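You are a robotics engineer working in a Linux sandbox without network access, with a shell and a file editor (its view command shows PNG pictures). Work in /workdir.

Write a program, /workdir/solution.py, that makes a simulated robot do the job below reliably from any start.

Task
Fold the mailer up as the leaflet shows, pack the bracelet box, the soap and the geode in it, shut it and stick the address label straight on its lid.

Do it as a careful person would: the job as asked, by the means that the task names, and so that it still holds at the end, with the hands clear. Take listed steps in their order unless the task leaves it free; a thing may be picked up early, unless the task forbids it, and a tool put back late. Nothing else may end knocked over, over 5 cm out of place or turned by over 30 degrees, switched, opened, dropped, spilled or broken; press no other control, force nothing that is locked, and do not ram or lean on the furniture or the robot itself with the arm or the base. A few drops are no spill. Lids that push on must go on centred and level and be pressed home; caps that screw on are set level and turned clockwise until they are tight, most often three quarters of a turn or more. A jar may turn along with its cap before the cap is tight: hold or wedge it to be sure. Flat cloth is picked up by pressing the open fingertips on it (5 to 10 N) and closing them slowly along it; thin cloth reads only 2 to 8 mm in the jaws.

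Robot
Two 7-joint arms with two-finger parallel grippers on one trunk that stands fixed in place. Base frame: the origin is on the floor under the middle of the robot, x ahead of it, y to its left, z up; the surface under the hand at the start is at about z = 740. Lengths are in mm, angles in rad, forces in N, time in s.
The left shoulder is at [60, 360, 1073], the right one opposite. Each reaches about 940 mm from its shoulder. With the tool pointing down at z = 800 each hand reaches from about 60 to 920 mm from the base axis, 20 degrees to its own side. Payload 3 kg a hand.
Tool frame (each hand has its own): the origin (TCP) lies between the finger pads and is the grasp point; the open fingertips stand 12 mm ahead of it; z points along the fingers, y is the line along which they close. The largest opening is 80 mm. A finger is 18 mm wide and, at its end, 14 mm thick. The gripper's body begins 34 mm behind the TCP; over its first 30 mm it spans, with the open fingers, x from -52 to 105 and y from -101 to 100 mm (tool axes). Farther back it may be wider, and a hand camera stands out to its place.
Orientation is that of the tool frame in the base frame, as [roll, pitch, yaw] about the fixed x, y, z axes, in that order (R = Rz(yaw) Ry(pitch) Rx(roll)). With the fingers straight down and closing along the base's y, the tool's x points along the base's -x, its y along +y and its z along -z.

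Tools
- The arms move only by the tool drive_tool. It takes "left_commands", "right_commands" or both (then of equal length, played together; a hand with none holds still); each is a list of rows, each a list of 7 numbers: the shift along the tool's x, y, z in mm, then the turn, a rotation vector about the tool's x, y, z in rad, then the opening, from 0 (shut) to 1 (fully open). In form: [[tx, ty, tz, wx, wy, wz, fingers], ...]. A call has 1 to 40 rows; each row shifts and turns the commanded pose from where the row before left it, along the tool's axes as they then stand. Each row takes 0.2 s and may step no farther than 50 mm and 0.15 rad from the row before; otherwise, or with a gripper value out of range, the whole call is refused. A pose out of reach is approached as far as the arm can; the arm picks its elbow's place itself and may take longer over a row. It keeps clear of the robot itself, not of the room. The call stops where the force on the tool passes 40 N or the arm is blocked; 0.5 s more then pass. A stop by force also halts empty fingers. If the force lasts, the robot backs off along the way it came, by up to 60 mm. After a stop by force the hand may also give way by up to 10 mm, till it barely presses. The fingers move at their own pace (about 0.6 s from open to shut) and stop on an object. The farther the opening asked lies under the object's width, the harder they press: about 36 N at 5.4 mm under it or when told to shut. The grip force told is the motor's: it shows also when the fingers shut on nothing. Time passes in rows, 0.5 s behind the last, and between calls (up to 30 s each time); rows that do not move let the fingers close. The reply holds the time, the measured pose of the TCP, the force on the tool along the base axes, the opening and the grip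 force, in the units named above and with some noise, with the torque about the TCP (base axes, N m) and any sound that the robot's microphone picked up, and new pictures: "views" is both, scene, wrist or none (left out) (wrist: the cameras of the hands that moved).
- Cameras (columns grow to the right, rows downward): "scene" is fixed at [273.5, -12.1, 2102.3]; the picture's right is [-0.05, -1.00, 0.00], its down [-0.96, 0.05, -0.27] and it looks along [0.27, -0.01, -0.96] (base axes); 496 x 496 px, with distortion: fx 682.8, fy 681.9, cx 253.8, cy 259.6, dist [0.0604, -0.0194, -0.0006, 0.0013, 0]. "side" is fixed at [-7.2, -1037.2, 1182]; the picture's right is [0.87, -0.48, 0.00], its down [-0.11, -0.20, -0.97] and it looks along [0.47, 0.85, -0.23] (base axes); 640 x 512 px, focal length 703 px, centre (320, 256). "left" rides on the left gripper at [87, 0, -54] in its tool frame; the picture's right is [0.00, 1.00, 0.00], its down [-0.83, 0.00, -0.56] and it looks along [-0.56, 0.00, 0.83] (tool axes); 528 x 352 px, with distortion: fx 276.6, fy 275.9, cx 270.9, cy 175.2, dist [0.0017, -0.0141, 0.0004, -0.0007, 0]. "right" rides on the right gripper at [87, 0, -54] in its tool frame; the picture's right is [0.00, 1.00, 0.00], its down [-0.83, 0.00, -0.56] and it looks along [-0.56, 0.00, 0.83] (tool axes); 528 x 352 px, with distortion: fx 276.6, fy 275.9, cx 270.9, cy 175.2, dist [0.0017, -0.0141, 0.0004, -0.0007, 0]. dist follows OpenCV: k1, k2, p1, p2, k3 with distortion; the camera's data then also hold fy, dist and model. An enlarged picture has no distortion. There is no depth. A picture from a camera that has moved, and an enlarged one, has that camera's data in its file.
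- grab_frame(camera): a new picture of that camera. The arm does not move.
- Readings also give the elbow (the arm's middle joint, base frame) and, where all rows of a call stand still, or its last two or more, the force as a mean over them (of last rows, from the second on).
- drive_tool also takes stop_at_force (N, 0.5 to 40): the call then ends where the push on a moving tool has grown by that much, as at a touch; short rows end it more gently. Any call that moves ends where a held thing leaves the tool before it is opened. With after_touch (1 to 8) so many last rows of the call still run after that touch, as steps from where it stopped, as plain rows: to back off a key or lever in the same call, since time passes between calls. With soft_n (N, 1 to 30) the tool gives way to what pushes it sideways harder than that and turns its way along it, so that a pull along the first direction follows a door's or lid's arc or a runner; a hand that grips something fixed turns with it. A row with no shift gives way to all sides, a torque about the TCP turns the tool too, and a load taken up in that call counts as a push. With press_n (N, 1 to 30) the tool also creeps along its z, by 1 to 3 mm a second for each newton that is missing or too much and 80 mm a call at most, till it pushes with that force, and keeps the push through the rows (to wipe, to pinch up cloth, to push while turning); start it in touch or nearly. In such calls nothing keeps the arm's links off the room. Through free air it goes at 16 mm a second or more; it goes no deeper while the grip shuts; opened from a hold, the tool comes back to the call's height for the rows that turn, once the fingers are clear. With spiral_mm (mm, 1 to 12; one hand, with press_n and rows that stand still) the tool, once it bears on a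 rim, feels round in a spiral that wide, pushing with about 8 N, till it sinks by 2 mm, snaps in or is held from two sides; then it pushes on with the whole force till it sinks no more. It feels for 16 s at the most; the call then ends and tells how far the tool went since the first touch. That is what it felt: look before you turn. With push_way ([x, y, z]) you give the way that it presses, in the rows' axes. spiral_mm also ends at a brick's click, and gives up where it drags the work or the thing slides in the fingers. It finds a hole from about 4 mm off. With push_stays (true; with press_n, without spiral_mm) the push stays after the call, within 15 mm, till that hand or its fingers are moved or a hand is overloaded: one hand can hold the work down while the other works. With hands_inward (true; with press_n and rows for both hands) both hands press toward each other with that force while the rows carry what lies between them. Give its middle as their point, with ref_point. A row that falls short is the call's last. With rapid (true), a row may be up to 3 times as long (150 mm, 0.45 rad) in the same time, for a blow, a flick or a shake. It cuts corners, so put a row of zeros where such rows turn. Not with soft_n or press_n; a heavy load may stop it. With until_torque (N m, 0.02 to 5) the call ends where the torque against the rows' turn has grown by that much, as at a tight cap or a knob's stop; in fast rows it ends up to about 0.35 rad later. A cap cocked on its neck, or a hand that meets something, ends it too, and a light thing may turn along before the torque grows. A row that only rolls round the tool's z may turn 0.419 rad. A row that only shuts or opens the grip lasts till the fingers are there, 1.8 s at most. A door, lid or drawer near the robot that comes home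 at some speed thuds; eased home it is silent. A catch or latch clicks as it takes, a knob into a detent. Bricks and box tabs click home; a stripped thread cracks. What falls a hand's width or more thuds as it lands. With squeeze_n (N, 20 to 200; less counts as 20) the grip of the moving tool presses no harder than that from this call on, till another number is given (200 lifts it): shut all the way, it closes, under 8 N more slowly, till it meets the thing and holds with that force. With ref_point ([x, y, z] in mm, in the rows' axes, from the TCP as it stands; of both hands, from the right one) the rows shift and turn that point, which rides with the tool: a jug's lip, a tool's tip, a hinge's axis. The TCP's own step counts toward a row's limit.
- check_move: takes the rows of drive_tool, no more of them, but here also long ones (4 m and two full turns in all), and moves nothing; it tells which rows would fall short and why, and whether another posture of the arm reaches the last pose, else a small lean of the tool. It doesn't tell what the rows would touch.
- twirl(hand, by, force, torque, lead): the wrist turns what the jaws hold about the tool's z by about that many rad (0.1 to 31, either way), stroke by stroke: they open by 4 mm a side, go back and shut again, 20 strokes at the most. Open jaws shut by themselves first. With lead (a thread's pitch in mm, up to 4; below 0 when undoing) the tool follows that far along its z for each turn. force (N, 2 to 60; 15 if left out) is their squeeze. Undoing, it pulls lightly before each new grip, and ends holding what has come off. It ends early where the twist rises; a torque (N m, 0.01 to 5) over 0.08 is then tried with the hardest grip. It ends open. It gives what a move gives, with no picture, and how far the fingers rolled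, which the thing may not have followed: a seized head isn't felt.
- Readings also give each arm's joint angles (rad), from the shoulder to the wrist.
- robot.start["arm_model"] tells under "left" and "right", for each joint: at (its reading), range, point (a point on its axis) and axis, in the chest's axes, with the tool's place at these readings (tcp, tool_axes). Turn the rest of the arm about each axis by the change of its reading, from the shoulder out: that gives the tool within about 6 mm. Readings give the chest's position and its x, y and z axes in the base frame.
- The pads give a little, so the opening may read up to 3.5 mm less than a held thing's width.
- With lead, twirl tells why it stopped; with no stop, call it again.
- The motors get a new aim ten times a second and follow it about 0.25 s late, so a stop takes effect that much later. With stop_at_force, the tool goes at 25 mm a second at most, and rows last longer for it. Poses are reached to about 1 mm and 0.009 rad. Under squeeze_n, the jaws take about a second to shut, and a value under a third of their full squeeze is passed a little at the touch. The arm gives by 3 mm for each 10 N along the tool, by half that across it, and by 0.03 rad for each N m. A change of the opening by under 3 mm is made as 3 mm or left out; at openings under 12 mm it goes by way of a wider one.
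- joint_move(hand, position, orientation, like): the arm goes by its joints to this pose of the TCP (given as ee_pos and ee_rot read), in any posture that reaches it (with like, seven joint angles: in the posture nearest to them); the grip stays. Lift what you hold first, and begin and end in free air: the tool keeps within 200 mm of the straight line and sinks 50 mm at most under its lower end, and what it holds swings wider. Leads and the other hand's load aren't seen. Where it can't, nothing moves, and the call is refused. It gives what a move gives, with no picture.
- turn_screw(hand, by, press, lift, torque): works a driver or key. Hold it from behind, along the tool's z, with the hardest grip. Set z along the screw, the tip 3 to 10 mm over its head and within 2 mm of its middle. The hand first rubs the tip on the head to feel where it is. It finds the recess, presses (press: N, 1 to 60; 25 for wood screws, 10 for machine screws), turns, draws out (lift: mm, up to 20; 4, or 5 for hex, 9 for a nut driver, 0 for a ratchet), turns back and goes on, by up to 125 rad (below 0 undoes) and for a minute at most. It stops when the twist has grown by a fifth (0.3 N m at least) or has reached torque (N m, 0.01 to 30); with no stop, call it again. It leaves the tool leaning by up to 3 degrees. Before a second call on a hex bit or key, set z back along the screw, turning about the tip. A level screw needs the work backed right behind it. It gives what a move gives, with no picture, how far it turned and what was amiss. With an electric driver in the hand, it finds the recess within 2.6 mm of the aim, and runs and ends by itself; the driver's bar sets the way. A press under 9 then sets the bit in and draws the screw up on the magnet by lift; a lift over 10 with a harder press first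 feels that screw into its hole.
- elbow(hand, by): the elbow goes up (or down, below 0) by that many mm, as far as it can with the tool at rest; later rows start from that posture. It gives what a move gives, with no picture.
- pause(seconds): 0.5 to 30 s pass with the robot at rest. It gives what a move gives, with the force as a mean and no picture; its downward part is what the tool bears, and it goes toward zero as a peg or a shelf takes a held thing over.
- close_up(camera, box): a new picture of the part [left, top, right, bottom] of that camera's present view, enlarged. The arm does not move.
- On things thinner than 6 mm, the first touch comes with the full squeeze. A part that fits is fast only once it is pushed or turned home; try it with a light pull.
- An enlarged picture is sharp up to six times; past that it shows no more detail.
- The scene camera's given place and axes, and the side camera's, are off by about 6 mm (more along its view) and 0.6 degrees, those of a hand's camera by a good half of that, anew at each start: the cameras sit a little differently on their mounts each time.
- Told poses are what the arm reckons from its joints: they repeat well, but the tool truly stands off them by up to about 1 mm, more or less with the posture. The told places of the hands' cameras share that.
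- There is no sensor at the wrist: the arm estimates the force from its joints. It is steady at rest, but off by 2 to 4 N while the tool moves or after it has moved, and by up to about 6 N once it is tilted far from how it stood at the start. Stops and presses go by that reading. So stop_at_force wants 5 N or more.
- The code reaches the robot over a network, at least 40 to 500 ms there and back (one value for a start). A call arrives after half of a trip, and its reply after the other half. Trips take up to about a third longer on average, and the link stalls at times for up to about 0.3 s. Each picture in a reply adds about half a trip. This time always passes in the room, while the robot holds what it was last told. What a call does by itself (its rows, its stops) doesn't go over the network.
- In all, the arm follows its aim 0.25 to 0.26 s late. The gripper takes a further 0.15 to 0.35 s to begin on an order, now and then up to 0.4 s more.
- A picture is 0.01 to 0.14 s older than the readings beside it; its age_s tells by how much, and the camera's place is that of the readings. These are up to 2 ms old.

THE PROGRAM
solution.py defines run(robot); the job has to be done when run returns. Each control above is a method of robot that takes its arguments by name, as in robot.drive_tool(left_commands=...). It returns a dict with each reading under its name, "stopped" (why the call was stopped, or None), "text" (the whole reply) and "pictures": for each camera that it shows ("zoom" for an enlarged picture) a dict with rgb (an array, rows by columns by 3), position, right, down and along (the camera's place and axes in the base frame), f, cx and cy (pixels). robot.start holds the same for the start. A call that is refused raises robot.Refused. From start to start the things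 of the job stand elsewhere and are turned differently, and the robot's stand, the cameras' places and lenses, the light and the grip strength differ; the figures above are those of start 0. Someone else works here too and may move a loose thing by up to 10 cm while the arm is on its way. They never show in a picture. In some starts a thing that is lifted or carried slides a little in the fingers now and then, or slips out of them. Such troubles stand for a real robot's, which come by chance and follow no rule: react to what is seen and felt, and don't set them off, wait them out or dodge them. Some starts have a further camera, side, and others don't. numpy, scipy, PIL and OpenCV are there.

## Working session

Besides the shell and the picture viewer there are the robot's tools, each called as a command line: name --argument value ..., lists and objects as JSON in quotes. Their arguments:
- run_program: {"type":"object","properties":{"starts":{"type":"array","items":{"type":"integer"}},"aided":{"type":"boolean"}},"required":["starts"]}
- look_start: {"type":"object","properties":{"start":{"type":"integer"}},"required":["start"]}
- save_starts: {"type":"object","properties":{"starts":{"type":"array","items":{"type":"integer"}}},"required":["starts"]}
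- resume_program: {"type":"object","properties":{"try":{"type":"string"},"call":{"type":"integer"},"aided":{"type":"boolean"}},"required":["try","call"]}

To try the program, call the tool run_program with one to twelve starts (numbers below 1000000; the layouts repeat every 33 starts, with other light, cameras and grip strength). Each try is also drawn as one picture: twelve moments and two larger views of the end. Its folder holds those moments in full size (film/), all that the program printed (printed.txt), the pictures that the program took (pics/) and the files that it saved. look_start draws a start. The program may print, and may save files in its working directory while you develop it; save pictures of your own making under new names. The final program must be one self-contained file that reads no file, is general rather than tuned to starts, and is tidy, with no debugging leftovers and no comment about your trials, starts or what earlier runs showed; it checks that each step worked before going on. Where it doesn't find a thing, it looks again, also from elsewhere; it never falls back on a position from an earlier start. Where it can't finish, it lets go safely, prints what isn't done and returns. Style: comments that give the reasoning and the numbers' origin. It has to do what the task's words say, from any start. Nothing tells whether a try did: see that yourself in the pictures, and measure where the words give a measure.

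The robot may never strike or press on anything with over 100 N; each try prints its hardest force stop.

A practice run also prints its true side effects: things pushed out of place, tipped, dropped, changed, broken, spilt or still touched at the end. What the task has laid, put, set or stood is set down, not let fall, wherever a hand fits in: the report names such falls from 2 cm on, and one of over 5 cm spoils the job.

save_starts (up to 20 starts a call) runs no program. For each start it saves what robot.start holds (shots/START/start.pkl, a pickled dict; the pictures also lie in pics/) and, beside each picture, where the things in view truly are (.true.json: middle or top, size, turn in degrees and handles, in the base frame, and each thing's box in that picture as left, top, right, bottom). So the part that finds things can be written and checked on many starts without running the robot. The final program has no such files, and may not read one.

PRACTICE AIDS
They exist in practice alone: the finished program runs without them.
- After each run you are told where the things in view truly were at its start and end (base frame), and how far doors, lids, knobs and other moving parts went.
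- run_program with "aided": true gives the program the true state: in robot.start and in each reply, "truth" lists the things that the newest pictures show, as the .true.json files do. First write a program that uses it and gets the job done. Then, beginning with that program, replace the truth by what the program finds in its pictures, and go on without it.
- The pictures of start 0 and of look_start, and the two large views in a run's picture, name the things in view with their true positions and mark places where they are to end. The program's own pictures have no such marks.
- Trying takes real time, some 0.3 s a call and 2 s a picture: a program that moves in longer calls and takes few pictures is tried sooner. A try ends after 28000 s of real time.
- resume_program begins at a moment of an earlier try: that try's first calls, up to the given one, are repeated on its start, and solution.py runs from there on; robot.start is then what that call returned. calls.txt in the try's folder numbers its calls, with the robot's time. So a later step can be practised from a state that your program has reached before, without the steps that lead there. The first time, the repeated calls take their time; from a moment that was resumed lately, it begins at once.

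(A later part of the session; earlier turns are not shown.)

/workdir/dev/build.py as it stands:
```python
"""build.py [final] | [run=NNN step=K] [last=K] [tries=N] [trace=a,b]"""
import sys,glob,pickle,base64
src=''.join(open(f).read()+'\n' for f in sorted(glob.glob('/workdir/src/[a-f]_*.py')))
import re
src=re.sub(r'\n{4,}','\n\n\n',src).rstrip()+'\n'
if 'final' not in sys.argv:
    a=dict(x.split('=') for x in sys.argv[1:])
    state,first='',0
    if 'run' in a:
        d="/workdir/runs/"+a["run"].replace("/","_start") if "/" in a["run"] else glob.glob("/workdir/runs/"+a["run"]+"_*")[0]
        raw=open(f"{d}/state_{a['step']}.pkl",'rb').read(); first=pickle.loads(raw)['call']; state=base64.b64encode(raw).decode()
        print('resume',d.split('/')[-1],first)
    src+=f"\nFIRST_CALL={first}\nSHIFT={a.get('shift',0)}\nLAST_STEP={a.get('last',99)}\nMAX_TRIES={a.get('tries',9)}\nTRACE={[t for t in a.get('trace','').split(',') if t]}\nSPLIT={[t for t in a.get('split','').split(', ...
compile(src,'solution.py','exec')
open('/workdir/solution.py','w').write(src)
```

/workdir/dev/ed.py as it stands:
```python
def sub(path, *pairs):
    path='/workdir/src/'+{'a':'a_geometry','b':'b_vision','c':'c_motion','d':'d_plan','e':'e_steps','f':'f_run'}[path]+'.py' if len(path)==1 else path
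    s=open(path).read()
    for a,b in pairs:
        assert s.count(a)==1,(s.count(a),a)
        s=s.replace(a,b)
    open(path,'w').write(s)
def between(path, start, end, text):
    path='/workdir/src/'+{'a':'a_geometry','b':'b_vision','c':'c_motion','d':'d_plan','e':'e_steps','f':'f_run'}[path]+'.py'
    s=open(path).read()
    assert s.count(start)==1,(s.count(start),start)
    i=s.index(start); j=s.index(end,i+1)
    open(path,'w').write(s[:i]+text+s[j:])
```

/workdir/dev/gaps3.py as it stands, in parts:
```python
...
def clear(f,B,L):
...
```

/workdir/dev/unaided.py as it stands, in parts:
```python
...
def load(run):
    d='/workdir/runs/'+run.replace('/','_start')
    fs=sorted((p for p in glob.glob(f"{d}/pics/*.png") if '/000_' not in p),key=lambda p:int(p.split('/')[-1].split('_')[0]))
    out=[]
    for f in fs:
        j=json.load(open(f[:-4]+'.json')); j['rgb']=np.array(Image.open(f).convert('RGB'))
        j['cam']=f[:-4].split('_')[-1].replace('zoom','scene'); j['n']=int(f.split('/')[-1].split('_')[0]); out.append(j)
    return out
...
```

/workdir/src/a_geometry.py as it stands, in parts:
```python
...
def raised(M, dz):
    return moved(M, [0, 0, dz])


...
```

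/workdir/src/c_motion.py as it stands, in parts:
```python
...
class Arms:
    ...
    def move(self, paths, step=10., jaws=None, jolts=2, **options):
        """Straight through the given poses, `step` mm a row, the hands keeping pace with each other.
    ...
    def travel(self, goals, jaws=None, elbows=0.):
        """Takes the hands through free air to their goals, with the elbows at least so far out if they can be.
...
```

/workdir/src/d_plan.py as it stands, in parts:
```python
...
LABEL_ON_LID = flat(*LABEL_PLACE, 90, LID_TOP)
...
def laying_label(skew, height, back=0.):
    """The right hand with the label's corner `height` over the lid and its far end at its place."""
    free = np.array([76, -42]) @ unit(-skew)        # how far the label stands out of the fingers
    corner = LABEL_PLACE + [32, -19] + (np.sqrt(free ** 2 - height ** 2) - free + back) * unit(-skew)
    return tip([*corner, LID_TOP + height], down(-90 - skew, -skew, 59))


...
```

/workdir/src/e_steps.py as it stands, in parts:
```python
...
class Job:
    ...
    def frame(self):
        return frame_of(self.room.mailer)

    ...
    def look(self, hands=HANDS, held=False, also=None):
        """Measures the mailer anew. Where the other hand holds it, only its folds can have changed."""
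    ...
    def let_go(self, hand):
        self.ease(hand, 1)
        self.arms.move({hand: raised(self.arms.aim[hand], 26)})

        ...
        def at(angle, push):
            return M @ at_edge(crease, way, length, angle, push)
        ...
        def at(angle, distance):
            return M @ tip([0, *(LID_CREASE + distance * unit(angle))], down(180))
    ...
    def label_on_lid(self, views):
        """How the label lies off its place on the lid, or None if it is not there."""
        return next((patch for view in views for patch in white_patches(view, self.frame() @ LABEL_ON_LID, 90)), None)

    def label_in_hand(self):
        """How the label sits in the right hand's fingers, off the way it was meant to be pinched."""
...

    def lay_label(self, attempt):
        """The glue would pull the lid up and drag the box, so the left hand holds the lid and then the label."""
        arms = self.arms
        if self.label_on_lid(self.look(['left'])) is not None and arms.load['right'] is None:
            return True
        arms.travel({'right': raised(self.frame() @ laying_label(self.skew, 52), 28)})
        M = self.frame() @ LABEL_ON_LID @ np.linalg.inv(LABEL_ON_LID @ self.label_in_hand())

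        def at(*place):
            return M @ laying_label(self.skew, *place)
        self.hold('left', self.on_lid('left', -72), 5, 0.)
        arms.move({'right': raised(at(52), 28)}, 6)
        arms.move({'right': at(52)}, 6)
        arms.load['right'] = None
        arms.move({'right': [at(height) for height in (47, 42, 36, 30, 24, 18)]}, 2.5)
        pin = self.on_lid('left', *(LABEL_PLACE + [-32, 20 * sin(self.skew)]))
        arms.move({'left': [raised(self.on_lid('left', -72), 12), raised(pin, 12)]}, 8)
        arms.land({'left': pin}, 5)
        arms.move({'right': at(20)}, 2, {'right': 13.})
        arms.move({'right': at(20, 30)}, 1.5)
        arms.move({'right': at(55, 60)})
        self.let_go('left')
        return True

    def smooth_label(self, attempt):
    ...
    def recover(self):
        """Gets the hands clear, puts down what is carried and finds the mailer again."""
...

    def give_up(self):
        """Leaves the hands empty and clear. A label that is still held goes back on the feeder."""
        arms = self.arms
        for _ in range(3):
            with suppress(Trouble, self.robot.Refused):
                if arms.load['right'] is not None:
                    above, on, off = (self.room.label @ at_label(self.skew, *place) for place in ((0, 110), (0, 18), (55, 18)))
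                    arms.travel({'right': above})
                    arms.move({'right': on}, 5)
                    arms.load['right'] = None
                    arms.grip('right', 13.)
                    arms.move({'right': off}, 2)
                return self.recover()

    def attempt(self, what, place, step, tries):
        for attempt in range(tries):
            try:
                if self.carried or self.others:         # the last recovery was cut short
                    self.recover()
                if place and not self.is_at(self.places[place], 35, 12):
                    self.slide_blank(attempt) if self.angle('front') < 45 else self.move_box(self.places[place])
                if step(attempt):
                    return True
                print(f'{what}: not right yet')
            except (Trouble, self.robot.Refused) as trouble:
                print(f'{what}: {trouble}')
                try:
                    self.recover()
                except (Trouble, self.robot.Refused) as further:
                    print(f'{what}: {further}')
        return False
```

```bash
cd /workdir && cat src/c_motion.py
```

```text
# ---------------------------------------------------------------- the room

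class Room:
    """What is known to stand on the table, and how far a hand is from it."""
    CELL = 5.
    GRID = plane((650, 0), 760, CELL, TABLE)
    CLUTTER_HEIGHT = 250.               # taken for whatever hides the table and is not part of the job
    FREE_DEPTH = 530.                   # the back of the bench holds brown cartons, which can't be told from it

    def __init__(self):
        self.mailer = None
        self.label = None
        self.goods = {}
        self.edge = None
        self.clutter = None

    def chart(self, views):
        """Finds the table's front edge and how far each place is from the things that are not part of the job.

        A large thing stands where no view shows bare table. Seen from aside a slim one hides the table only at its
        very foot, so beyond the goods it is enough that most views don't show it."""
        x, y = self.GRID[..., 0], self.GRID[..., 1]
        seen, wood, teal = np.zeros((3, *x.shape))
        for view in views:
            wooden = (view.red > .05) & (view.red < .25) & (view.blue > -.5) & (view.light > .25) & (view.light < 1.2)
            wooden &= view.red + view.blue < -.05       # the floor is redder than the table
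            on_hand = view.camera.name in HANDS         # the arms hide much from the scene camera
            for count, mask in ((seen, view.clear & on_hand), (wood, wooden & view.clear), (teal, view.teal)):
                count += view.sample(mask, self.GRID) > .5
        bare = (wood > 0) | largest_patch(ndimage.binary_opening(teal > 0, iterations=4))
        share = ndimage.minimum_filter1d(bare[:, (y[0] > -200) & (y[0] < 450)].mean(1), 13, origin=-6)
        self.edge = float(x[np.argmax(share > .6), 0])
        known = (x < self.edge + 25) | (y < self.label[1, 3]) & (x < self.label[0, 3] + 120)
        for centre, radius in [(good[:2, 3], 60) for good in self.goods.values()] + [(self.feeder()[0][:2, 3], 135)]:
            known |= np.hypot(x - centre[0], y - centre[1]) < radius
        large = ndimage.binary_opening(~ndimage.binary_opening(bare | known, iterations=2), iterations=2)
        slim = ndimage.binary_opening((wood < .55 * seen) & ~known & (y > max(good[1, 3] for good in self.goods.values()) + 60) & (y > 480))
        self.clutter = ndimage.distance_transform_edt(~(large | slim | (x > self.edge + self.FREE_DEPTH))) * self.CELL

    def feeder(self):
        """The feeder's box, lengthened by the label that stands out of it."""
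        overhang = LABEL[1] / 2
        return (self.label @ pose([(FEEDER[0] - overhang) / 2, 0, -FEEDER[2] / 2]),
                np.array([FEEDER[0] + overhang, FEEDER[1], FEEDER[2]]) / 2)

    def fixed_gaps(self, points):
        """Distances from the things that must stay where they are."""
        gaps = np.full(points.shape[:-1], 1e3)
        if self.label is not None:
            gaps = box_distance(*self.feeder(), points)
        if self.clutter is not None:
            cells = np.clip(np.rint((points[..., :2] - self.GRID[0, 0, :2]) / self.CELL).astype(int), 0, len(self.GRID) - 1)
            over = np.maximum(points[..., 2] - TABLE - self.CLUTTER_HEIGHT, 0)
            gaps = np.minimum(gaps, np.hypot(self.clutter[cells[..., 0], cells[..., 1]], over))
        return gaps

    def goods_gaps(self, points, but=None):
        gaps = np.full(points.shape[:-1], 1e3)
        for name, frame in self.goods.items():
            if name != but:
                half = np.array(GOODS[name]) / 2
                gaps = np.minimum(gaps, box_distance(raised(frame, half[2]), half, points))
        return gaps

    def gaps(self, balls):
        """The least distance from anything, for each set of balls."""
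        points = balls[..., :3]
        gaps = np.minimum.reduce([self.fixed_gaps(points), self.goods_gaps(points), points[..., 2] - TABLE])
        if self.mailer:
            gaps = np.minimum(gaps, mailer_gaps(self.mailer, points))
        return (gaps - balls[..., 3]).min(-1)


def balls_at(P, opening, load=None):
    balls = hand_balls(opening) if load is None else np.vstack([hand_balls(opening), load])
    return np.c_[apply(P, balls[:, :3]), balls[:, 3]]


def gaps_between(a, b):
    apart = np.linalg.norm(a[..., :, None, :3] - b[..., None, :, :3], axis=-1)
    return (apart - a[..., :, None, 3] - b[..., None, :, 3]).min((-1, -2))


# ---------------------------------------------------------------- the arms

ELBOWS_OUT = 180.       # by the arm's model, this leaves 45 mm between the forearms at every work place


def turn_between(A, B):
    return Rotation.from_matrix(A[:3, :3].T @ B[:3, :3]).as_rotvec()


def blend(hand, A, B):
    """Poses from A to B, 12 mm and 2.5 degrees apart at most, rolling the way that the wrist can."""
    def parts(P):
        top = -P[:3, 2]
        lean = np.degrees(np.arccos(np.clip(top[2], -1, 1))) * np.r_[unit(bearing(top) + 90), 0]
        camera = bearing(rotation(-lean) @ P[:3, 0])
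        return np.r_[P[:3, 3], lean, wrap(camera, -40 if hand == 'left' else 40)]     # the last joint's range
    a, b = parts(A), parts(B)
    count = max(np.linalg.norm(b[:3] - a[:3]) / 12, (np.linalg.norm(b[3:6] - a[3:6]) + abs(b[6] - a[6])) / 2.5, 1)
    return [pose(p[:3], rotation(p[3:6]) @ down(p[6])) for p in np.linspace(a, b, int(np.ceil(count)) + 1)[1:]]


class Arms:
    """Drives the hands: along given paths for the work, round obstacles in between."""

    def __init__(self, robot, room):
        self.robot, self.room = robot, room
        self.readings = dict(robot.start)
        self.jaws = {hand: min(80., self.opening(hand)) for hand in HANDS}
        self.aim = {hand: self.pose(hand) for hand in HANDS}
        self.load = dict.fromkeys(HANDS)            # balls round what a hand carries
        self.wary = False                           # the last way through free air was not free

    def pose(self, hand):
        return pose(self.readings[hand + '_ee_pos'], Rotation.from_euler('xyz', self.readings[hand + '_ee_rot']).as_matrix())

    def opening(self, hand):
        return float(self.readings[hand + '_opening'])

    def give(self, hand):
        """How far the hand is held off its aim: the arm yields by about 0.4 mm for each newton."""
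        return self.pose(hand)[:3, 3] - self.aim[hand][:3, 3]

    def balls(self, hand, loaded=True):
        return balls_at(self.pose(hand), self.opening(hand), self.load[hand] if loaded else None)

    def joints(self, hand, angles):
        """A point on each joint's axis, and the axes, at these joint angles."""
        model = self.robot.start['arm_model'][hand]
        M, points, axes = pose(self.readings['chest position'], np.transpose(self.readings['chest axes'])), [], []
        for point, axis, at, angle in zip(model['point'], model['axis'], model['at'], angles):
            points.append(apply(M, point))
            axes.append(M[:3, :3] @ axis)
            R = rotation(np.degrees(angle - at) * np.array(axis))
            M = M @ pose(point - R @ point, R)
        return np.array(points), np.array(axes)

    def other_arm(self, hand):
        """Balls round the other hand and its forearm, from the wrist (fifth joint) to the elbow, with the room that the robot keeps."""
        other = opposite(hand)
        points = self.joints(other, self.readings[other + '_joint angles'])[0]
        return np.vstack([self.balls(other), np.c_[np.linspace(points[4], points[3], 6), np.full(6, 80.)]])

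    def take_posture(self, hand, angles, P=None):
        """Goes by the joints to the posture nearest to these angles that has the tool at P, or where it is."""
        P = self.pose(hand) if P is None else P
        with suppress(self.robot.Refused):          # a better posture is a help, not a need
            self.note(self.robot.joint_move(hand=hand, like=[float(angle) for angle in angles], position=P[:3, 3].tolist(),
                                            orientation=Rotation.from_matrix(P[:3, :3]).as_euler('xyz').tolist()))
        self.aim[hand] = self.pose(hand)

    def elbow_out(self, hand, angles=None):
        """How far the elbow stands outward of the upright plane through shoulder and hand."""
        elbow = self.joints(hand, self.readings[hand + '_joint angles'] if angles is None else angles)[0][3, :2]
        return (elbow - SHOULDER[hand]) @ unit(bearing(self.pose(hand)[:2, 3] - SHOULDER[hand]) + 90 * OUTWARD[hand])

    def swing_elbow(self, hand, out):
        """Swings an elbow to `out`, or as far toward it as the joints allow, with the tool at rest."""
        low, high = np.transpose(self.robot.start['arm_model'][hand]['range'])

        def miss(angles):
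            return abs(self.elbow_out(hand, angles) - out)

        def play(angles):
            return min((angles - low).min(), (high - angles).min(), .1)
        postures = [np.array(self.readings[hand + '_joint angles'])]
        while miss(postures[-1]) > 10 and len(postures) < 60:
            points, axes = self.joints(hand, postures[-1])
            idle = .05 * np.linalg.svd(np.c_[axes, np.cross(points, axes) / 500].T)[2][-1]        # leaves the tool in place
            angles = min(postures[-1] + idle, postures[-1] - idle, key=miss)
            if miss(angles) >= miss(postures[-1]) or play(angles) < play(postures[-1]):
                break
            postures.append(angles)
        for angles in postures[:0:-10][::-1]:       # in short moves, so that the tool strays by a few mm only
            self.take_posture(hand, angles)

    def is_wound(self, hand):
        """The first and third joint wind up against each other as the upper arm passes upright, and so does the wrist."""
        _, _, upper_arm, _, forearm, _, _ = self.readings[hand + '_joint angles']
        return abs(upper_arm) > 1.3 or abs(forearm) > 1.7

    def straighten(self, hand):
        """Puts an arm in free air back into its plain posture, so that it works alike whatever went before.

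        Wound far, it unwinds without swinging the hand only where the upper arm is upright again."""
        P, wound = self.aim[hand], self.is_wound(hand)
        if wound:
            self.go({hand: rest_pose(hand)})
        angles = self.readings[hand + '_joint angles']
        if wound or abs(angles[2]) > .2:
            self.take_posture(hand, [angles[0] + angles[2], 0, 0, angles[3], 0, 1, angles[6]])
        if wound:
            self.go({hand: P})

    def free_joints(self, hand):
        """Gets an arm out of a posture in which its joints' limits bar all ways: up as best it can, then by the joints."""
        high = raised(self.aim[hand], TABLE + 380 - self.aim[hand][2, 3])
        for track in islice(self.routes(hand, high, self.jaws[hand], self.other_arm(hand)), 1):
            with suppress(Trouble):
                self.play({hand: track}, stop_at_force=15)
        self.aim[hand] = self.pose(hand)
        if self.room.gaps(self.balls(hand)) > 100:          # a move by the joints may sink by 50 mm
            self.take_posture(hand, [0, 0, 0, 2.1, 0, 1, -.7], raised(rest_pose(hand), 70))

    def note(self, reply):
        self.readings.update(reply)
        return reply

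    def pause(self, seconds):
        self.note(self.robot.pause(seconds=seconds))

    def rows(self, tracks, indices):
        """The robot's commands that lead from the present aim through these entries (pose, opening) of the tracks."""
        commands = {}
        for hand, track in tracks.items():
            A, commands[hand + '_commands'] = self.aim[hand], []
            for P, opening in (track[min(index, len(track) - 1)] for index in indices):
                row = *A[:3, :3].T @ (P[:3, 3] - A[:3, 3]), *turn_between(A, P), opening / 80
                commands[hand + '_commands'].append([float(c) for c in row])
                A = P
        return commands

    def play(self, tracks, **options):
        """Drives along the tracks, one entry a row. Returns whether a held thing left the fingers."""
        length = max(map(len, tracks.values()))
        for first in range(0, length, 40):
            indices = range(first, min(first + 40, length))
            reply = self.note(self.robot.drive_tool(**self.rows(tracks, indices), **options))
            for hand, track in tracks.items():
                self.aim[hand], self.jaws[hand] = track[min(indices[-1], len(track) - 1)]
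            short = 'out of reach' in reply['text'] and max(np.linalg.norm(self.give(hand)) for hand in tracks) > 12
            if reply['stopped'] or short:
                if 'held thing' in (reply['stopped'] or ''):
                    self.aim.update({hand: self.pose(hand) for hand in tracks})
                    return True
                self.aim = {hand: self.pose(hand) for hand in HANDS}        # a stop slackens both arms
                blow = re.search(r'row (\d+) \((\w+) hand\): the force', reply['stopped'] or '')
                if blow and blow[2] not in tracks:
                    raise Jolt(first + int(blow[1]) - 1)
                raise Knock(reply['stopped']) if reply['stopped'] else Trouble('a hand did not reach its place')
        return False

    def can_play(self, tracks):
        length = max(map(len, tracks.values()))
        indices = np.linspace(length - 1, 0, min(length, 12), endpoint=False).astype(int)[::-1]
        return 'fall short' not in self.robot.check_move(**self.rows(tracks, indices))['text']

    def move(self, paths, step=10., jaws=None, jolts=2, **options):
        """Straight through the given poses, `step` mm a row, the hands keeping pace with each other.

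        If the other hand holds the box and is jolted, it presses again and the move goes on."""
        paths = {hand: path if isinstance(path, list) else [path] for hand, path in paths.items()}
        jaws = {**self.jaws, **(jaws or {})}
        tracks = {hand: [] for hand in paths}
        at = dict(self.aim)
        for index in range(max(map(len, paths.values()))):
            to = {hand: path[min(index, len(path) - 1)] for hand, path in paths.items()}
            count = int(np.ceil(max(max(np.linalg.norm(to[hand][:3, 3] - at[hand][:3, 3]) / step,
                                        np.linalg.norm(turn_between(at[hand], to[hand])) / .1, 1) for hand in paths)))
            for hand in paths:
                A, shift, turn = at[hand], to[hand][:3, 3] - at[hand][:3, 3], np.degrees(turn_between(at[hand], to[hand]))
                tracks[hand] += [(pose(A[:3, 3] + t * shift, A[:3, :3] @ rotation(t * turn)), jaws[hand])
                                 for t in np.arange(1, count + 1) / count]
            at = to
        holding = {hand: self.aim[hand] for hand in HANDS if hand not in paths}
        try:
            let_slip = self.play(tracks, **options)
        except Jolt as jolt:
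            if not jolts:
                raise
            self.move(holding, 1.2, jolts=0)
            rest = {hand: [P for P, _ in track[max(jolt.row - 1, 0):]] for hand, track in tracks.items()}
            return self.move(rest, step, jaws, jolts - 1, **options)
        if let_slip:
            # Card that slides out from between the fingers ends a call as a dropped thing does.
            if any(self.load[hand] is not None for hand in paths):
                raise Trouble('the thing slipped out of the fingers')
            self.move(at, step, jaws, jolts, **options)

    def grip(self, hand, opening, **options):
        self.move({hand: self.aim[hand]}, jaws={hand: opening}, **options)

    def land(self, places, depth):
        """Comes down on the places, slowly at the end since the arm stops late, and aims `depth` below them.

        An arm that aims straight down also pushes away from its shoulder, with a third of the force. That is all
        the friction there is between card and table, so the aim is drawn toward the shoulder to cancel it."""
        self.move({hand: raised(P, 4.5) for hand, P in places.items()}, 8)
        aims = {**self.aim, **{hand: moved(P, depth * np.r_[.3 * unit(bearing(SHOULDER[hand] - P[:2, 3])), -1])
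                               for hand, P in places.items()}}
        try:
            self.move({hand: aims[hand] for hand in places}, 1.2 if depth < 3 else 1.5)
        except Knock:       # the table is so hard that even this touch can trip the force stop
            self.move(aims, 1.2)

    def feel(self, places):
        """Touches down on the places and returns by how much each lies higher than thought."""
        self.land(places, 2.5)
        for _ in range(2):
            short = {hand: raised(self.aim[hand], -1.5) for hand in places if self.give(hand)[2] < 1.2}
            if short:
                self.move(short, 1.5)
        return {hand: self.pose(hand)[2, 3] - P[2, 3] for hand, P in places.items()}

    def routes(self, hand, goal, opening, other=None):
        """Tracks to the goal that keep clear of the room and of the balls `other`: the roomy ones first, shortest first."""
        start, before = self.aim[hand], self.jaws[hand]

        def gaps(track):
            balls = np.array([balls_at(P, jaws, self.load[hand]) for P, jaws in track])
            return np.minimum(self.room.gaps(balls), 1e3 if other is None else gaps_between(balls, other))

        def leg(A, B, jaws):
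            track = [(P, jaws) for P in blend(hand, A, B)] if A is not B else []
            return track, gaps(track) if track else []

        def doors(P):
            """Ways out of a tight place: none, back along the fingers, up, and out to the hand's own side."""
            shifts = [-70 * P[:3, 2]] + [[0, OUTWARD[hand] * y, z] for y, z in ((0, 40), (0, 100), (0, 180), (0, 270), (120, 20), (140, 140))]
            return [P] + [moved(P, shift) for shift in shifts if P[2, 3] + shift[2] < TABLE + 400]

        balls = balls_at(goal, opening)
        if (balls[:, 2] - balls[:, 3]).min() < TABLE or other is not None and gaps_between(balls, other) < 2:
            return
        ends = gaps([(start, before), (goal, opening)])
        ways = [(A, B, out, into) for ins in [[(B, leg(B, goal, opening)) for B in doors(goal)]]
                for A, out in ((A, leg(start, A, before)) for A in doors(start)) for B, into in ins]
        tight = []
        for A, B, out, into in sorted(ways, key=lambda way: 12 * len(way[2][0] + way[3][0]) + np.linalg.norm((way[0] - way[1])[:3, 3])):
            legs = out, leg(A, B, opening), into
            track, found = [row for part in legs for row in part[0]], np.concatenate([part[1] for part in legs])
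            # 25 mm are kept where possible; near its ends the way may be as tight as they are.
            need = np.repeat([min(25, ends[0] - 3), 25, min(25, ends[1] - 3)], [len(part[0]) for part in legs])
            index = np.arange(len(track))
            slack = (found - np.minimum.reduce([need, ends[0] - 3 + 3 * index, ends[1] - 3 + 3 * index[::-1]])).min()
            # A stop takes 0.25 s to act: 12 mm a row keeps a blow small; three times that only far from everything.
            near = ndimage.minimum_filter1d(found, 5) < 55
            track = [row for k, row in enumerate(track) if near[k] or k % 3 == 2 or k >= len(track) - 2]
            if slack >= 0:
                yield track
            elif found.min() >= min(2, ends.min() - 3):
                tight.append((slack, track))
        yield from (track for _, track in sorted(tight, key=lambda way: -way[0]))

    def travel(self, goals, jaws=None, elbows=0.):
        """Takes the hands through free air to their goals, with the elbows at least so far out if they can be.

        Each forearm bulges by 130 mm on its inner side. Where the hands work close together, the elbows
        have to stand out, so that the bulges face the chest and not each other."""
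        self.go(goals, jaws, elbows)
        for hand in goals:
            if self.elbow_out(hand) < elbows - 50 and self.is_wound(hand):
                self.straighten(hand)
                self.arrive({hand: [(goals[hand], self.jaws[hand])]}, elbows)

    def is_idle(self, hand):
        return self.load[hand] is None and self.room.gaps(self.balls(hand)) > 60

    def go(self, goals, jaws=None, elbows=0., giving_way=False):
        """Moves both hands together if their ways keep apart, else one after the other. An idle arm gives way if need be."""
        jaws = {**self.jaws, **(jaws or {})}
        if len(goals) == 2:
            tracks = {hand: next(self.routes(hand, goals[hand], jaws[hand]), None) for hand in HANDS}
            if all(tracks.values()):
                length = max(map(len, tracks.values()))
                apart = gaps_between(*(np.array([balls_at(*tracks[hand][min(index, len(tracks[hand]) - 1)], self.load[hand])
                                                 for index in range(length)]) for hand in HANDS))
                if apart[-1] > 2 and apart.min() > min(45, apart[0] - 3, apart[-1] - 3) and self.can_play(tracks):
                    return self.arrive(tracks, elbows)

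        def way(hand):
            routes = islice(self.routes(hand, goals[hand], jaws[hand], self.other_arm(hand)), 10)
            return next((track for track in routes if self.can_play({hand: track})), None)
        order = sorted(goals, key=lambda hand: -gaps_between(balls_at(goals[hand], jaws[hand]), self.other_arm(hand)))
        for hand in order:
            track, other = way(hand), opposite(hand)
            if track is None and not giving_way and other != order[0] and self.is_idle(other):
                with suppress(NoWay):
                    self.go({other: rest_pose(other, 20)}, giving_way=True)
                track = way(hand)
            if track is None:
                self.free_joints(hand)
                track = way(hand)
            if track is None:
                raise NoWay(f'no clear way for the {hand} hand')
            self.arrive({hand: track}, elbows)

    def arrive(self, tracks, elbows):
        """Plays the tracks, then counts on from where the hands truly are, so that the arm's standing error drops out."""
        try:
            slipped = self.play(tracks, **({'stop_at_force': 15} if self.wary else {}))
        except Knock:
            self.wary = True
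            raise
        self.wary = False
        if slipped:
            raise Trouble('the thing slipped out of the fingers')
        for hand in tracks:
            if self.elbow_out(hand) < elbows - 50:
                self.swing_elbow(hand, elbows)
        for attempt in range(3):
            self.aim.update({hand: self.pose(hand) for hand in tracks})
            off = {hand: max(np.linalg.norm(self.aim[hand][:3, 3] - track[-1][0][:3, 3]),
                             200 * np.linalg.norm(turn_between(self.aim[hand], track[-1][0]))) for hand, track in tracks.items()}
            if max(off.values()) < 5:
                return
            if max(off.values()) > 60 or attempt == 2:
                raise Trouble(f'the {max(off, key=off.get)} hand did not reach its place')
            self.move({hand: track[-1][0] for hand, track in tracks.items()}, 8)

    def withdraw(self):
        """Lets go of any card and draws the hands back along their fingers, last the one that holds the box down."""
        self.pause(.5)
        self.aim = {hand: self.pose(hand) for hand in HANDS}
        goals = {hand: raised(self.aim[hand] @ pose([0, 0, -45]), 10) for hand in HANDS if self.room.gaps(self.balls(hand)) < 30}
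        waiting = sorted(goals, key=lambda hand: self.readings[hand + '_force'][2])
        for hand in 2 * waiting:        # an arm that is blocked by the other gets a second turn
            if hand not in goals:
                continue
            try:
                if self.load[hand] is None and 1 < self.opening(hand) < 40:
                    self.grip(hand, self.opening(hand) + 40)
                self.move({hand: goals[hand]}, 5)
                del goals[hand]
            except Trouble:
                for either in HANDS:
                    if self.elbow_out(either) < ELBOWS_OUT:
                        self.swing_elbow(either, ELBOWS_OUT)


def rest_pose(hand, outward=-4.):
    """Over everything on the table, 546 mm from the shoulder, where the upper arm stands upright."""
    return tip([*(SHOULDER[hand] + 546 * unit(OUTWARD[hand] * outward)), TABLE + 310], down(OUTWARD[hand] * 140))


def opposite(hand):
    return HANDS[hand == 'left']


def reach_left(hand, P):
    """How much farther the arm could stretch at this pose.

    Its wrist gets 720 mm from the shoulder and lies 207 mm behind the tool's origin, 88 mm off the tool's axis."""
    arm = P[:3, 3] - 207 * P[:3, 2] - [*SHOULDER[hand], 1073]
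    return 720 - np.hypot(arm @ P[:3, 2], np.linalg.norm(np.cross(arm, P[:3, 2])) - 88)


def camera_pose(hand, target, side, elevation, distance):
    """The tool pose whose camera looks at the target from the bearing `side`, or as nearly so as the arm allows."""
    eye = np.asarray(target) + distance * np.r_[cos(elevation) * unit(side), sin(elevation)]
    eye[0] = max(eye[0], 300)                       # in front of the chest
    arm = eye[:2] - SHOULDER[hand]
    eye[:2] -= arm * max(0, 1 - 650 / np.linalg.norm(arm))
    side, elevation = bearing(eye - target), bearing([np.linalg.norm((eye - target)[:2]), eye[2] - target[2]])
    R = down(side, side, 56 - elevation)            # the camera looks 34 degrees off the fingers' line
    return pose(eye - R @ [87, 0, -54], R)
```

```bash
cd /workdir && cat dev/ed.py && python3 - <<'EOF'
exec(open('/workdir/dev/ed.py').read())
sub('e',('''    def lay_label(self, attempt):
        """The glue would pull the lid up and drag the box, so the left hand holds the lid and then the label."""
        arms = self.arms
        if self.label_on_lid(self.look(['left'])) is not None and arms.load['right'] is None:
            return True
        arms.travel({'right': raised(self.frame() @ laying_label(self.skew, 52), 28)})
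        M = self.frame() @ LABEL_ON_LID @ np.linalg.inv(LABEL_ON_LID @ self.label_in_hand())
''','''    def bring_label(self):
        self.arms.travel({'right': raised(self.frame() @ laying_label(self.skew, 52), 28)})

    def lay_label(self, attempt):
        if self.label_on_lid(self.look(['left'])) is None or self.arms.load['right'] is not None:
            self.bring_label()
            self.stick_label(self.label_in_hand())
        return True

    def stick_label(self, askew):
        """The glue would pull the lid up and drag the box, so the left hand holds the lid and then the label."""
        arms, M = self.arms, self.frame() @ LABEL_ON_LID @ np.linalg.inv(LABEL_ON_LID @ askew)
'''),('''        arms.move({'right': at(55, 60)})
        self.let_go('left')
        return True
''','''        arms.move({'right': at(55, 60)})
        self.let_go('left')
'''))
between('e','    def give_up(self):','    def attempt(self','''    def give_up(self):
        """Leaves the hands empty and clear. A label leaves the fingers only by sticking, so it goes on the lid unmeasured."""
        for _ in range(3):
            with suppress(Trouble, self.robot.Refused):
                if self.arms.load['right'] is not None:
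                    self.bring_label()
                    self.stick_label(np.eye(4))
                return self.recover()

''')
EOF
sed -n '/def give_up/,/def attempt/p;/def bring_label/,/def smooth_label/p' src/e_steps.py; python3 dev/build.py run=116/112 step=23 exp=exp_give
```

```text
def sub(path, *pairs):
    path='/workdir/src/'+{'a':'a_geometry','b':'b_vision','c':'c_motion','d':'d_plan','e':'e_steps','f':'f_run'}[path]+'.py' if len(path)==1 else path
    s=open(path).read()
    for a,b in pairs:
        assert s.count(a)==1,(s.count(a),a)
        s=s.replace(a,b)
    open(path,'w').write(s)
def between(path, start, end, text):
    path='/workdir/src/'+{'a':'a_geometry','b':'b_vision','c':'c_motion','d':'d_plan','e':'e_steps','f':'f_run'}[path]+'.py'
    s=open(path).read()
    assert s.count(start)==1,(s.count(start),start)
    i=s.index(start); j=s.index(end,i+1)
    open(path,'w').write(s[:i]+text+s[j:])
    def bring_label(self):
        self.arms.travel({'right': raised(self.frame() @ laying_label(self.skew, 52), 28)})

    def lay_label(self, attempt):
        if self.label_on_lid(self.look(['left'])) is None or self.arms.load['right'] is not None:
            self.bring_label()
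            self.stick_label(self.label_in_hand())
        return True

    def stick_label(self, askew):
        """The glue would pull the lid up and drag the box, so the left hand holds the lid and then the label."""
        arms, M = self.arms, self.frame() @ LABEL_ON_LID @ np.linalg.inv(LABEL_ON_LID @ askew)

        def at(*place):
            return M @ laying_label(self.skew, *place)
        self.hold('left', self.on_lid('left', -72), 5, 0.)
        arms.move({'right': raised(at(52), 28)}, 6)
        arms.move({'right': at(52)}, 6)
        arms.load['right'] = None
        arms.move({'right': [at(height) for height in (47, 42, 36, 30, 24, 18)]}, 2.5)
        pin = self.on_lid('left', *(LABEL_PLACE + [-32, 20 * sin(self.skew)]))
        arms.move({'left': [raised(self.on_lid('left', -72), 12), raised(pin, 12)]}, 8)
        arms.land({'left': pin}, 5)
        arms.move({'right': at(20)}, 2, {'right': 13.})
        arms.move({'right': at(20, 30)}, 1.5)
        arms.move({'right': at(55, 60)})
        self.let_go('left')

    def smooth_label(self, attempt):
    def give_up(self):
        """Leaves the hands empty and clear. A label leaves the fingers only by sticking, so it goes on the lid unmeasured."""
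        for _ in range(3):
            with suppress(Trouble, self.robot.Refused):
                if self.arms.load['right'] is not None:
                    self.bring_label()
                    self.stick_label(np.eye(4))
                return self.recover()

    def attempt(self, what, place, step, tries):
resume 116_start112 675
```

resume_program --try "116_start112" --call 675 --aided true

```text
start 112: the program ran to its end; ended at 1216 s after 32 calls; force stops 0; side effects: none; picture: runs/122_start112/film.png
truly, at the start (base frame, mm): mailer middle [595.0, 83.0, 741.0], turned -90.0 degrees; bracelet box middle [711.0, 391.0, 749.0], turned 58.0 degrees; mailer inside top [599.0, 83.0, 743.0], turned -90.0 degrees; soap middle [858.0, 267.0, 749.0], turned 78.0 degrees; geode middle [574.0, 291.0, 752.0], turned 157.0 degrees; address label middle [699.0, -288.0, 815.0], turned -112.0 degrees; mailer left front ear middle [514.0, 198.0, 741.0], turned to -0.0 degrees (shut 90.0, open 0.0); mailer left inner wall middle [596.0, 270.0, 741.0], turned to 0.0 degrees (shut 90.0, open 0.0); mailer left wall top middle [596.0, 238.0, 741.0], turned to -0.0 degrees (shut 90.0, open 0.0); mailer right front ear middle [512.0, -29.0, 741.0], turned to 0.0 degrees (shut 90.0, open 0.0); mailer left outer wall middle [596.0, 206.0, 741.0], turned to -0.0 degrees (shut 90.0, open 0.0); mailer front wall middle [512.0, 84.0, 741.0], turned to -0.0 degrees (shut 90.0, open 0.0); mailer right wall top middle [594.0, -71.0, 741.0], turned to 0.0 degrees (shut 90.0, open 0.0); mailer right outer wall middle [594.0, -39.0, 741.0], turned to 0.0 degrees (shut 90.0, open 0.0); mailer right inner wall middle [593.0, -103.0, 741.0], turned to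 0.0 degrees (shut 90.0, open 0.0); mailer left back ear middle [677.0, 196.0, 742.0], turned to 0.0 degrees (shut 90.0, open 0.0)
truly, at the end (base frame, mm): mailer middle [582.0, 89.0, 741.0], turned -89.0 degrees; address label middle [585.0, 78.0, 799.0], turned -88.0 degrees; mailer right wall top middle [583.0, -1.0, 799.0], turned to 91.7 degrees (shut 90.0, open 0.0); mailer left wall top middle [581.0, 179.0, 800.0], turned to 89.9 degrees (shut 90.0, open 0.0); mailer right lid wing middle [584.0, 7.0, 776.0], turned to 88.9 degrees (shut 90.0, open 0.0); mailer left lid wing middle [582.0, 171.0, 776.0], turned to 88.9 degrees (shut 90.0, open 0.0); mailer right outer wall middle [583.0, -5.0, 771.0], turned to 89.5 degrees (shut 90.0, open 0.0); mailer left outer wall middle [581.0, 182.0, 771.0], turned to 89.5 degrees (shut 90.0, open 0.0); mailer right inner wall middle [583.0, 3.0, 771.0], turned to 87.6 degrees (shut 90.0, open 0.0); mailer left inner wall middle [581.0, 175.0, 771.0], turned to 89.4 degrees (shut 90.0, open 0.0); mailer lid middle [583.0, 89.0, 797.0], turned to 91.4 degrees (shut 90.0, open 0.0); mailer front wall middle [528.0, 88.0, 770.0], turned to 89.3 degrees (shut 90.0, open 0.0); mailer tuck flap middle [531.0, 88.0, 769.0], turned to 88.1 degrees (shut 90.0, open 0.0); mailer back wall middle [636.0, 89.0, 771.0], turned to 91.1 degrees (shut 90.0, open 0.0); label feeder middle [755.0, -311.0, 777.0], turned -112.0 degrees; candle cup middle [572.0, 606.0, 754.0], turned 90.0 degrees
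truly, parts that move: mailer left front ear turns from 90 (shut) to 0 (open) degrees: -0 at the start, -0 to -0 on the way, -0 at the end; mailer left inner wall turns from 90 (shut) to 0 (open) degrees: 0 at the start, 0 to 89.4 on the way, 89.4 at the end; mailer left wall top turns from 90 (shut) to 0 (open) degrees: -0 at the start, -0 to 89.9 on the way, 89.9 at the end; mailer right front ear turns from 90 (shut) to 0 (open) degrees: 0 at the start, 0 to 0 on the way, 0 at the end; mailer left outer wall turns from 90 (shut) to 0 (open) degrees: -0 at the start, -0 to 89.5 on the way, 89.5 at the end; mailer front wall turns from 90 (shut) to 0 (open) degrees: -0 at the start, -0 to 89.3 on the way, 89.3 at the end; mailer right wall top turns from 90 (shut) to 0 (open) degrees: 0 at the start, 0 to 91.7 on the way, 91.7 at the end; mailer right outer wall turns from 90 (shut) to 0 (open) degrees: 0 at the start, 0 to 89.5 on the way, 89.5 at the end
{'left': None, 'right': None} 80.0 {'name': 'address label', 'centre': [585.0, 78.0, 799.0], 'size': [88.0, 46.0, 0.0], 'yaw': -88.0, 'tilt': 3, 'foot_top_z': [798.0, 800.0]}
```

```bash
cd /workdir && python3 dev/build.py final && cp solution.py dev/final_v3.py && rm -rf /tmp/src_v3 && cp -r src /tmp/src_v3 && wc solution.py && python3 -m pyflakes solution.py 2>&1 | head; grep -n "open(\|truth\|SPY\|log(" solution.py | head
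```

```text
  2259  15335 119954 solution.py
python3.13: No module named pyflakes
218:    logs = np.log(np.asarray(rgb, np.float32) + 6)
```

run_program --starts '[132,135,138,141,144,147,150,153,156,159,162,164]'

```text
start 132: the program ran to its end; ended at 1317 s after 787 calls; force stops 2, the hardest at 40 N; side effects: none; picture: runs/123_start132/film.png
truly, at the start (base frame, mm): mailer middle [581.0, -15.0, 741.0], turned -92.0 degrees; bracelet box middle [807.0, 230.0, 749.0], turned -89.0 degrees; mailer inside top [585.0, -15.0, 743.0], turned -92.0 degrees; soap middle [740.0, 326.0, 749.0], turned 148.0 degrees; geode middle [561.0, 294.0, 749.0], turned -91.0 degrees; address label middle [613.0, -336.0, 815.0], turned -92.0 degrees; mailer right outer wall middle [577.0, -138.0, 741.0], turned to -0.0 degrees (shut 90.0, open 0.0); mailer right wall top middle [576.0, -170.0, 741.0], turned to 0.0 degrees (shut 90.0, open 0.0); mailer right back ear middle [659.0, -131.0, 741.0], turned to 0.0 degrees (shut 90.0, open 0.0); mailer right inner wall middle [575.0, -202.0, 741.0], turned to 0.0 degrees (shut 90.0, open 0.0); mailer left inner wall middle [587.0, 171.0, 741.0], turned to 0.0 degrees (shut 90.0, open 0.0); mailer right front ear middle [496.0, -126.0, 741.0], turned to -0.0 degrees (shut 90.0, open 0.0); mailer back wall middle [665.0, -18.0, 741.0], turned to -0.0 degrees (shut 90.0, open 0.0); mailer left wall top middle [586.0, 140.0, 741.0], turned to 0.0 degrees (shut 90.0, open 0.0); mailer right lid wing middle [743.0, -124.0, 741.0], turned to 0.0 degrees (shut 90.0, open 0.0); mailer front wall middle [499.0, -12.0, 741.0], turned to 0.0 degrees (shut 90.0, open 0.0)
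truly, at the end (base frame, mm): mailer middle [581.0, 63.0, 741.0], turned -89.0 degrees; bracelet box middle [580.0, 109.0, 752.0], turned -89.0 degrees; mailer inside top [585.0, 63.0, 743.0], turned -89.0 degrees; soap middle [610.0, 43.0, 752.0], turned 2.0 degrees; geode middle [561.0, 38.0, 752.0], turned -159.0 degrees; address label middle [581.0, 52.0, 799.0], turned -88.0 degrees; mailer left wall top middle [578.0, 154.0, 800.0], turned to 89.9 degrees (shut 90.0, open 0.0); mailer right wall top middle [583.0, -27.0, 799.0], turned to 90.8 degrees (shut 90.0, open 0.0); mailer right front ear middle [552.0, -27.0, 769.0], turned to 89.5 degrees (shut 90.0, open 0.0); mailer left front ear middle [548.0, 153.0, 769.0], turned to 89.5 degrees (shut 90.0, open 0.0); mailer right lid wing middle [583.0, -19.0, 776.0], turned to 88.9 degrees (shut 90.0, open 0.0); mailer left lid wing middle [579.0, 146.0, 776.0], turned to 88.9 degrees (shut 90.0, open 0.0); mailer left outer wall middle [578.0, 157.0, 771.0], turned to 89.5 degrees (shut 90.0, open 0.0); mailer right outer wall middle [583.0, -30.0, 771.0], turned to 89.5 degrees (shut 90.0, open 0.0); mailer left inner wall middle [579.0, 150.0, 771.0], turned to 89.4 degrees (shut 90.0, open 0.0); mailer right inner wall middle [583.0, -23.0, 771.0], turned to 88.5 degrees (shut 90.0, open 0.0)
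truly, parts that move: mailer right outer wall turns from 90 (shut) to 0 (open) degrees: -0 at the start, -0 to 90.4 on the way, 89.5 at the end; mailer right wall top turns from 90 (shut) to 0 (open) degrees: 0 at the start, -0.4 to 99 on the way, 90.8 at the end; mailer right back ear turns from 90 (shut) to 0 (open) degrees: 0 at the start, 0 to 139.3 on the way, 89.5 at the end; mailer right inner wall turns from 90 (shut) to 0 (open) degrees: 0 at the start, 0 to 105.4 on the way, 88.5 at the end; mailer left inner wall turns from 90 (shut) to 0 (open) degrees: 0 at the start, 0 to 108.5 on the way, 89.4 at the end; mailer right front ear turns from 90 (shut) to 0 (open) degrees: -0 at the start, -5.3 to 141.7 on the way, 89.5 at the end; mailer back wall turns from 90 (shut) to 0 (open) degrees: -0 at the start, -0 to 130 on the way, 91.1 at the end; mailer left wall top turns from 90 (shut) to 0 (open) degrees: 0 at the start, -0.4 to 98.2 on the way, 89.9 at the end
fold the front wall: not right yet
Done: the mailer is folded, packed, shut and labelled.

start 135: the program ran to its end; ended at 1303 s after 708 calls; force stops 0; side effects: none; picture: runs/123_start135/film.png
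truly, at the start (base frame, mm): mailer middle [609.0, -110.0, 742.0], turned 108.0 degrees; bracelet box middle [742.0, 90.0, 749.0], turned -124.0 degrees; mailer inside top [605.0, -112.0, 743.0], turned 108.0 degrees; soap middle [738.0, 262.0, 749.0], turned 123.0 degrees; geode middle [556.0, 249.0, 749.0], turned 148.0 degrees; address label middle [691.0, -420.0, 815.0], turned -53.0 degrees; mailer back wall middle [530.0, -135.0, 742.0], turned to -0.0 degrees (shut 90.0, open 0.0); mailer left back ear middle [566.0, -243.0, 742.0], turned to -0.0 degrees (shut 90.0, open 0.0); mailer lid middle [452.0, -160.0, 742.0], turned to -0.0 degrees (shut 90.0, open 0.0); mailer left lid wing middle [483.0, -259.0, 742.0], turned to -0.0 degrees (shut 90.0, open 0.0); mailer left outer wall middle [646.0, -227.0, 742.0], turned to -0.0 degrees (shut 90.0, open 0.0); mailer right inner wall middle [553.0, 68.0, 742.0], turned to -0.0 degrees (shut 90.0, open 0.0); mailer tuck flap middle [378.0, -183.0, 741.0], turned to 0.0 degrees (shut 90.0, open 0.0); mailer left wall top middle [656.0, -258.0, 742.0], turned to -0.0 degrees (shut 90.0, open 0.0); mailer right lid wing middle [421.0, -62.0, 742.0], turned to -0.0 degrees (shut 90.0, open 0.0); mailer right back ear middle [497.0, -27.0, 742.0], turned to -0.0 degrees (shut 90.0, open 0.0)
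truly, at the end (base frame, mm): mailer middle [546.0, 6.0, 741.0], turned -91.0 degrees; bracelet box middle [544.0, 46.0, 752.0], turned -91.0 degrees; mailer inside top [550.0, 6.0, 743.0], turned -91.0 degrees; soap middle [573.0, -18.0, 752.0], turned 179.0 degrees; geode middle [525.0, -21.0, 752.0], turned -10.0 degrees; address label middle [549.0, -6.0, 799.0], turned -93.0 degrees; mailer right wall top middle [545.0, -85.0, 799.0], turned to 91.7 degrees (shut 90.0, open 0.0); mailer left wall top middle [548.0, 96.0, 799.0], turned to 92.9 degrees (shut 90.0, open 0.0); mailer left front ear middle [517.0, 96.0, 769.0], turned to 89.5 degrees (shut 90.0, open 0.0); mailer left lid wing middle [548.0, 88.0, 776.0], turned to 88.9 degrees (shut 90.0, open 0.0); mailer right lid wing middle [546.0, -77.0, 776.0], turned to 88.9 degrees (shut 90.0, open 0.0); mailer right front ear middle [515.0, -84.0, 769.0], turned to 89.5 degrees (shut 90.0, open 0.0); mailer right outer wall middle [545.0, -88.0, 771.0], turned to 89.5 degrees (shut 90.0, open 0.0); mailer left outer wall middle [548.0, 99.0, 771.0], turned to 89.5 degrees (shut 90.0, open 0.0); mailer right inner wall middle [545.0, -81.0, 771.0], turned to 87.6 degrees (shut 90.0, open 0.0); mailer left inner wall middle [548.0, 92.0, 771.0], turned to 86.4 degrees (shut 90.0, open 0.0)
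truly, parts that move: mailer back wall turns from 90 (shut) to 0 (open) degrees: -0 at the start, -0 to 131.8 on the way, 91.1 at the end; mailer left back ear turns from 90 (shut) to 0 (open) degrees: -0 at the start, -0 to 140.8 on the way, 89.5 at the end; mailer lid turns from 90 (shut) to 0 (open) degrees: -0 at the start, -40.9 to 91.5 on the way, 91.1 at the end; mailer left lid wing turns from 90 (shut) to 0 (open) degrees: -0 at the start, -4.7 to 149 on the way, 88.9 at the end; mailer left outer wall turns from 90 (shut) to 0 (open) degrees: -0 at the start, -0 to 90.4 on the way, 89.5 at the end; mailer right inner wall turns from 90 (shut) to 0 (open) degrees: -0 at the start, -0 to 101.1 on the way, 87.6 at the end; mailer tuck flap turns from 90 (shut) to 0 (open) degrees: 0 at the start, -0.1 to 144.8 on the way, 88 at the end; mailer left wall top turns from 90 (shut) to 0 (open) degrees: -0 at the start, -0.4 to 99 on the way, 92.9 at the end
Done: the mailer is folded, packed, shut and labelled.

start 138: the program ran to its end; ended at 1243 s after 723 calls; force stops 0; side effects: none; picture: runs/123_start138/film.png
truly, at the start (base frame, mm): mailer middle [565.0, 2.0, 741.0], turned -112.0 degrees; bracelet box middle [594.0, 268.0, 749.0], turned 32.0 degrees; mailer inside top [568.0, 1.0, 743.0], turned -112.0 degrees; soap middle [520.0, 485.0, 749.0], turned -167.0 degrees; geode middle [437.0, 333.0, 749.0], turned -65.0 degrees; address label middle [523.0, -282.0, 815.0], turned -91.0 degrees; mailer left front ear middle [532.0, 138.0, 741.0], turned to -0.0 degrees (shut 90.0, open 0.0); mailer right outer wall middle [519.0, -112.0, 741.0], turned to -0.0 degrees (shut 90.0, open 0.0); mailer right wall top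 middle [507.0, -141.0, 741.0], turned to 0.0 degrees (shut 90.0, open 0.0); mailer right back ear middle [598.0, -134.0, 741.0], turned to 0.0 degrees (shut 90.0, open 0.0); mailer right inner wall middle [495.0, -171.0, 741.0], turned to 0.0 degrees (shut 90.0, open 0.0); label feeder middle [583.0, -283.0, 777.0], turned -91.0 degrees; mailer right front ear middle [446.0, -73.0, 741.0], turned to -0.0 degrees (shut 90.0, open 0.0); mailer left inner wall middle [635.0, 175.0, 741.0], turned to 0.0 degrees (shut 90.0, open 0.0); mailer left wall top middle [623.0, 146.0, 741.0], turned to 0.0 degrees (shut 90.0, open 0.0); mailer back wall middle [642.0, -29.0, 741.0], turned to -0.0 degrees (shut 90.0, open 0.0)
truly, at the end (base frame, mm): mailer middle [540.0, 112.0, 741.0], turned -89.0 degrees; bracelet box middle [538.0, 155.0, 752.0], turned 91.0 degrees; mailer inside top [544.0, 112.0, 743.0], turned -89.0 degrees; soap middle [568.0, 92.0, 752.0], turned -178.0 degrees; geode middle [521.0, 87.0, 752.0], turned 167.0 degrees; address label middle [542.0, 100.0, 799.0], turned -88.0 degrees; mailer left wall top middle [539.0, 203.0, 799.0], turned to 92.8 degrees (shut 90.0, open 0.0); mailer right wall top middle [542.0, 22.0, 800.0], turned to 88.4 degrees (shut 90.0, open 0.0); mailer left front ear middle [508.0, 202.0, 769.0], turned to 89.5 degrees (shut 90.0, open 0.0); mailer left lid wing middle [540.0, 195.0, 776.0], turned to 88.9 degrees (shut 90.0, open 0.0); mailer left outer wall middle [539.0, 206.0, 771.0], turned to 89.5 degrees (shut 90.0, open 0.0); mailer right front ear middle [511.0, 22.0, 769.0], turned to 89.5 degrees (shut 90.0, open 0.0); mailer right lid wing middle [542.0, 30.0, 776.0], turned to 88.9 degrees (shut 90.0, open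 0.0); mailer left inner wall middle [539.0, 199.0, 771.0], turned to 86.4 degrees (shut 90.0, open 0.0); mailer right outer wall middle [542.0, 19.0, 771.0], turned to 89.5 degrees (shut 90.0, open 0.0); mailer right inner wall middle [542.0, 26.0, 771.0], turned to 90.9 degrees (shut 90.0, open 0.0)
truly, parts that move: mailer left front ear turns from 90 (shut) to 0 (open) degrees: -0 at the start, -3.8 to 140.6 on the way, 89.5 at the end; mailer right outer wall turns from 90 (shut) to 0 (open) degrees: -0 at the start, -0 to 90.4 on the way, 89.5 at the end; mailer right wall top turns from 90 (shut) to 0 (open) degrees: 0 at the start, -0.3 to 98.2 on the way, 88.4 at the end; mailer right back ear turns from 90 (shut) to 0 (open) degrees: 0 at the start, 0 to 139.3 on the way, 89.5 at the end; mailer right inner wall turns from 90 (shut) to 0 (open) degrees: 0 at the start, 0 to 108.3 on the way, 90.9 at the end; mailer right front ear turns from 90 (shut) to 0 (open) degrees: -0 at the start, -3.8 to 142.9 on the way, 89.5 at the end; mailer left inner wall turns from 90 (shut) to 0 (open) degrees: 0 at the start, 0 to 107.2 on the way, 86.4 at the end; mailer left wall top turns from 90 (shut) to 0 (open) degrees: 0 at the start, -0.4 to 98.7 on the way, 92.8 at the end
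Done: the mailer is folded, packed, shut and labelled.

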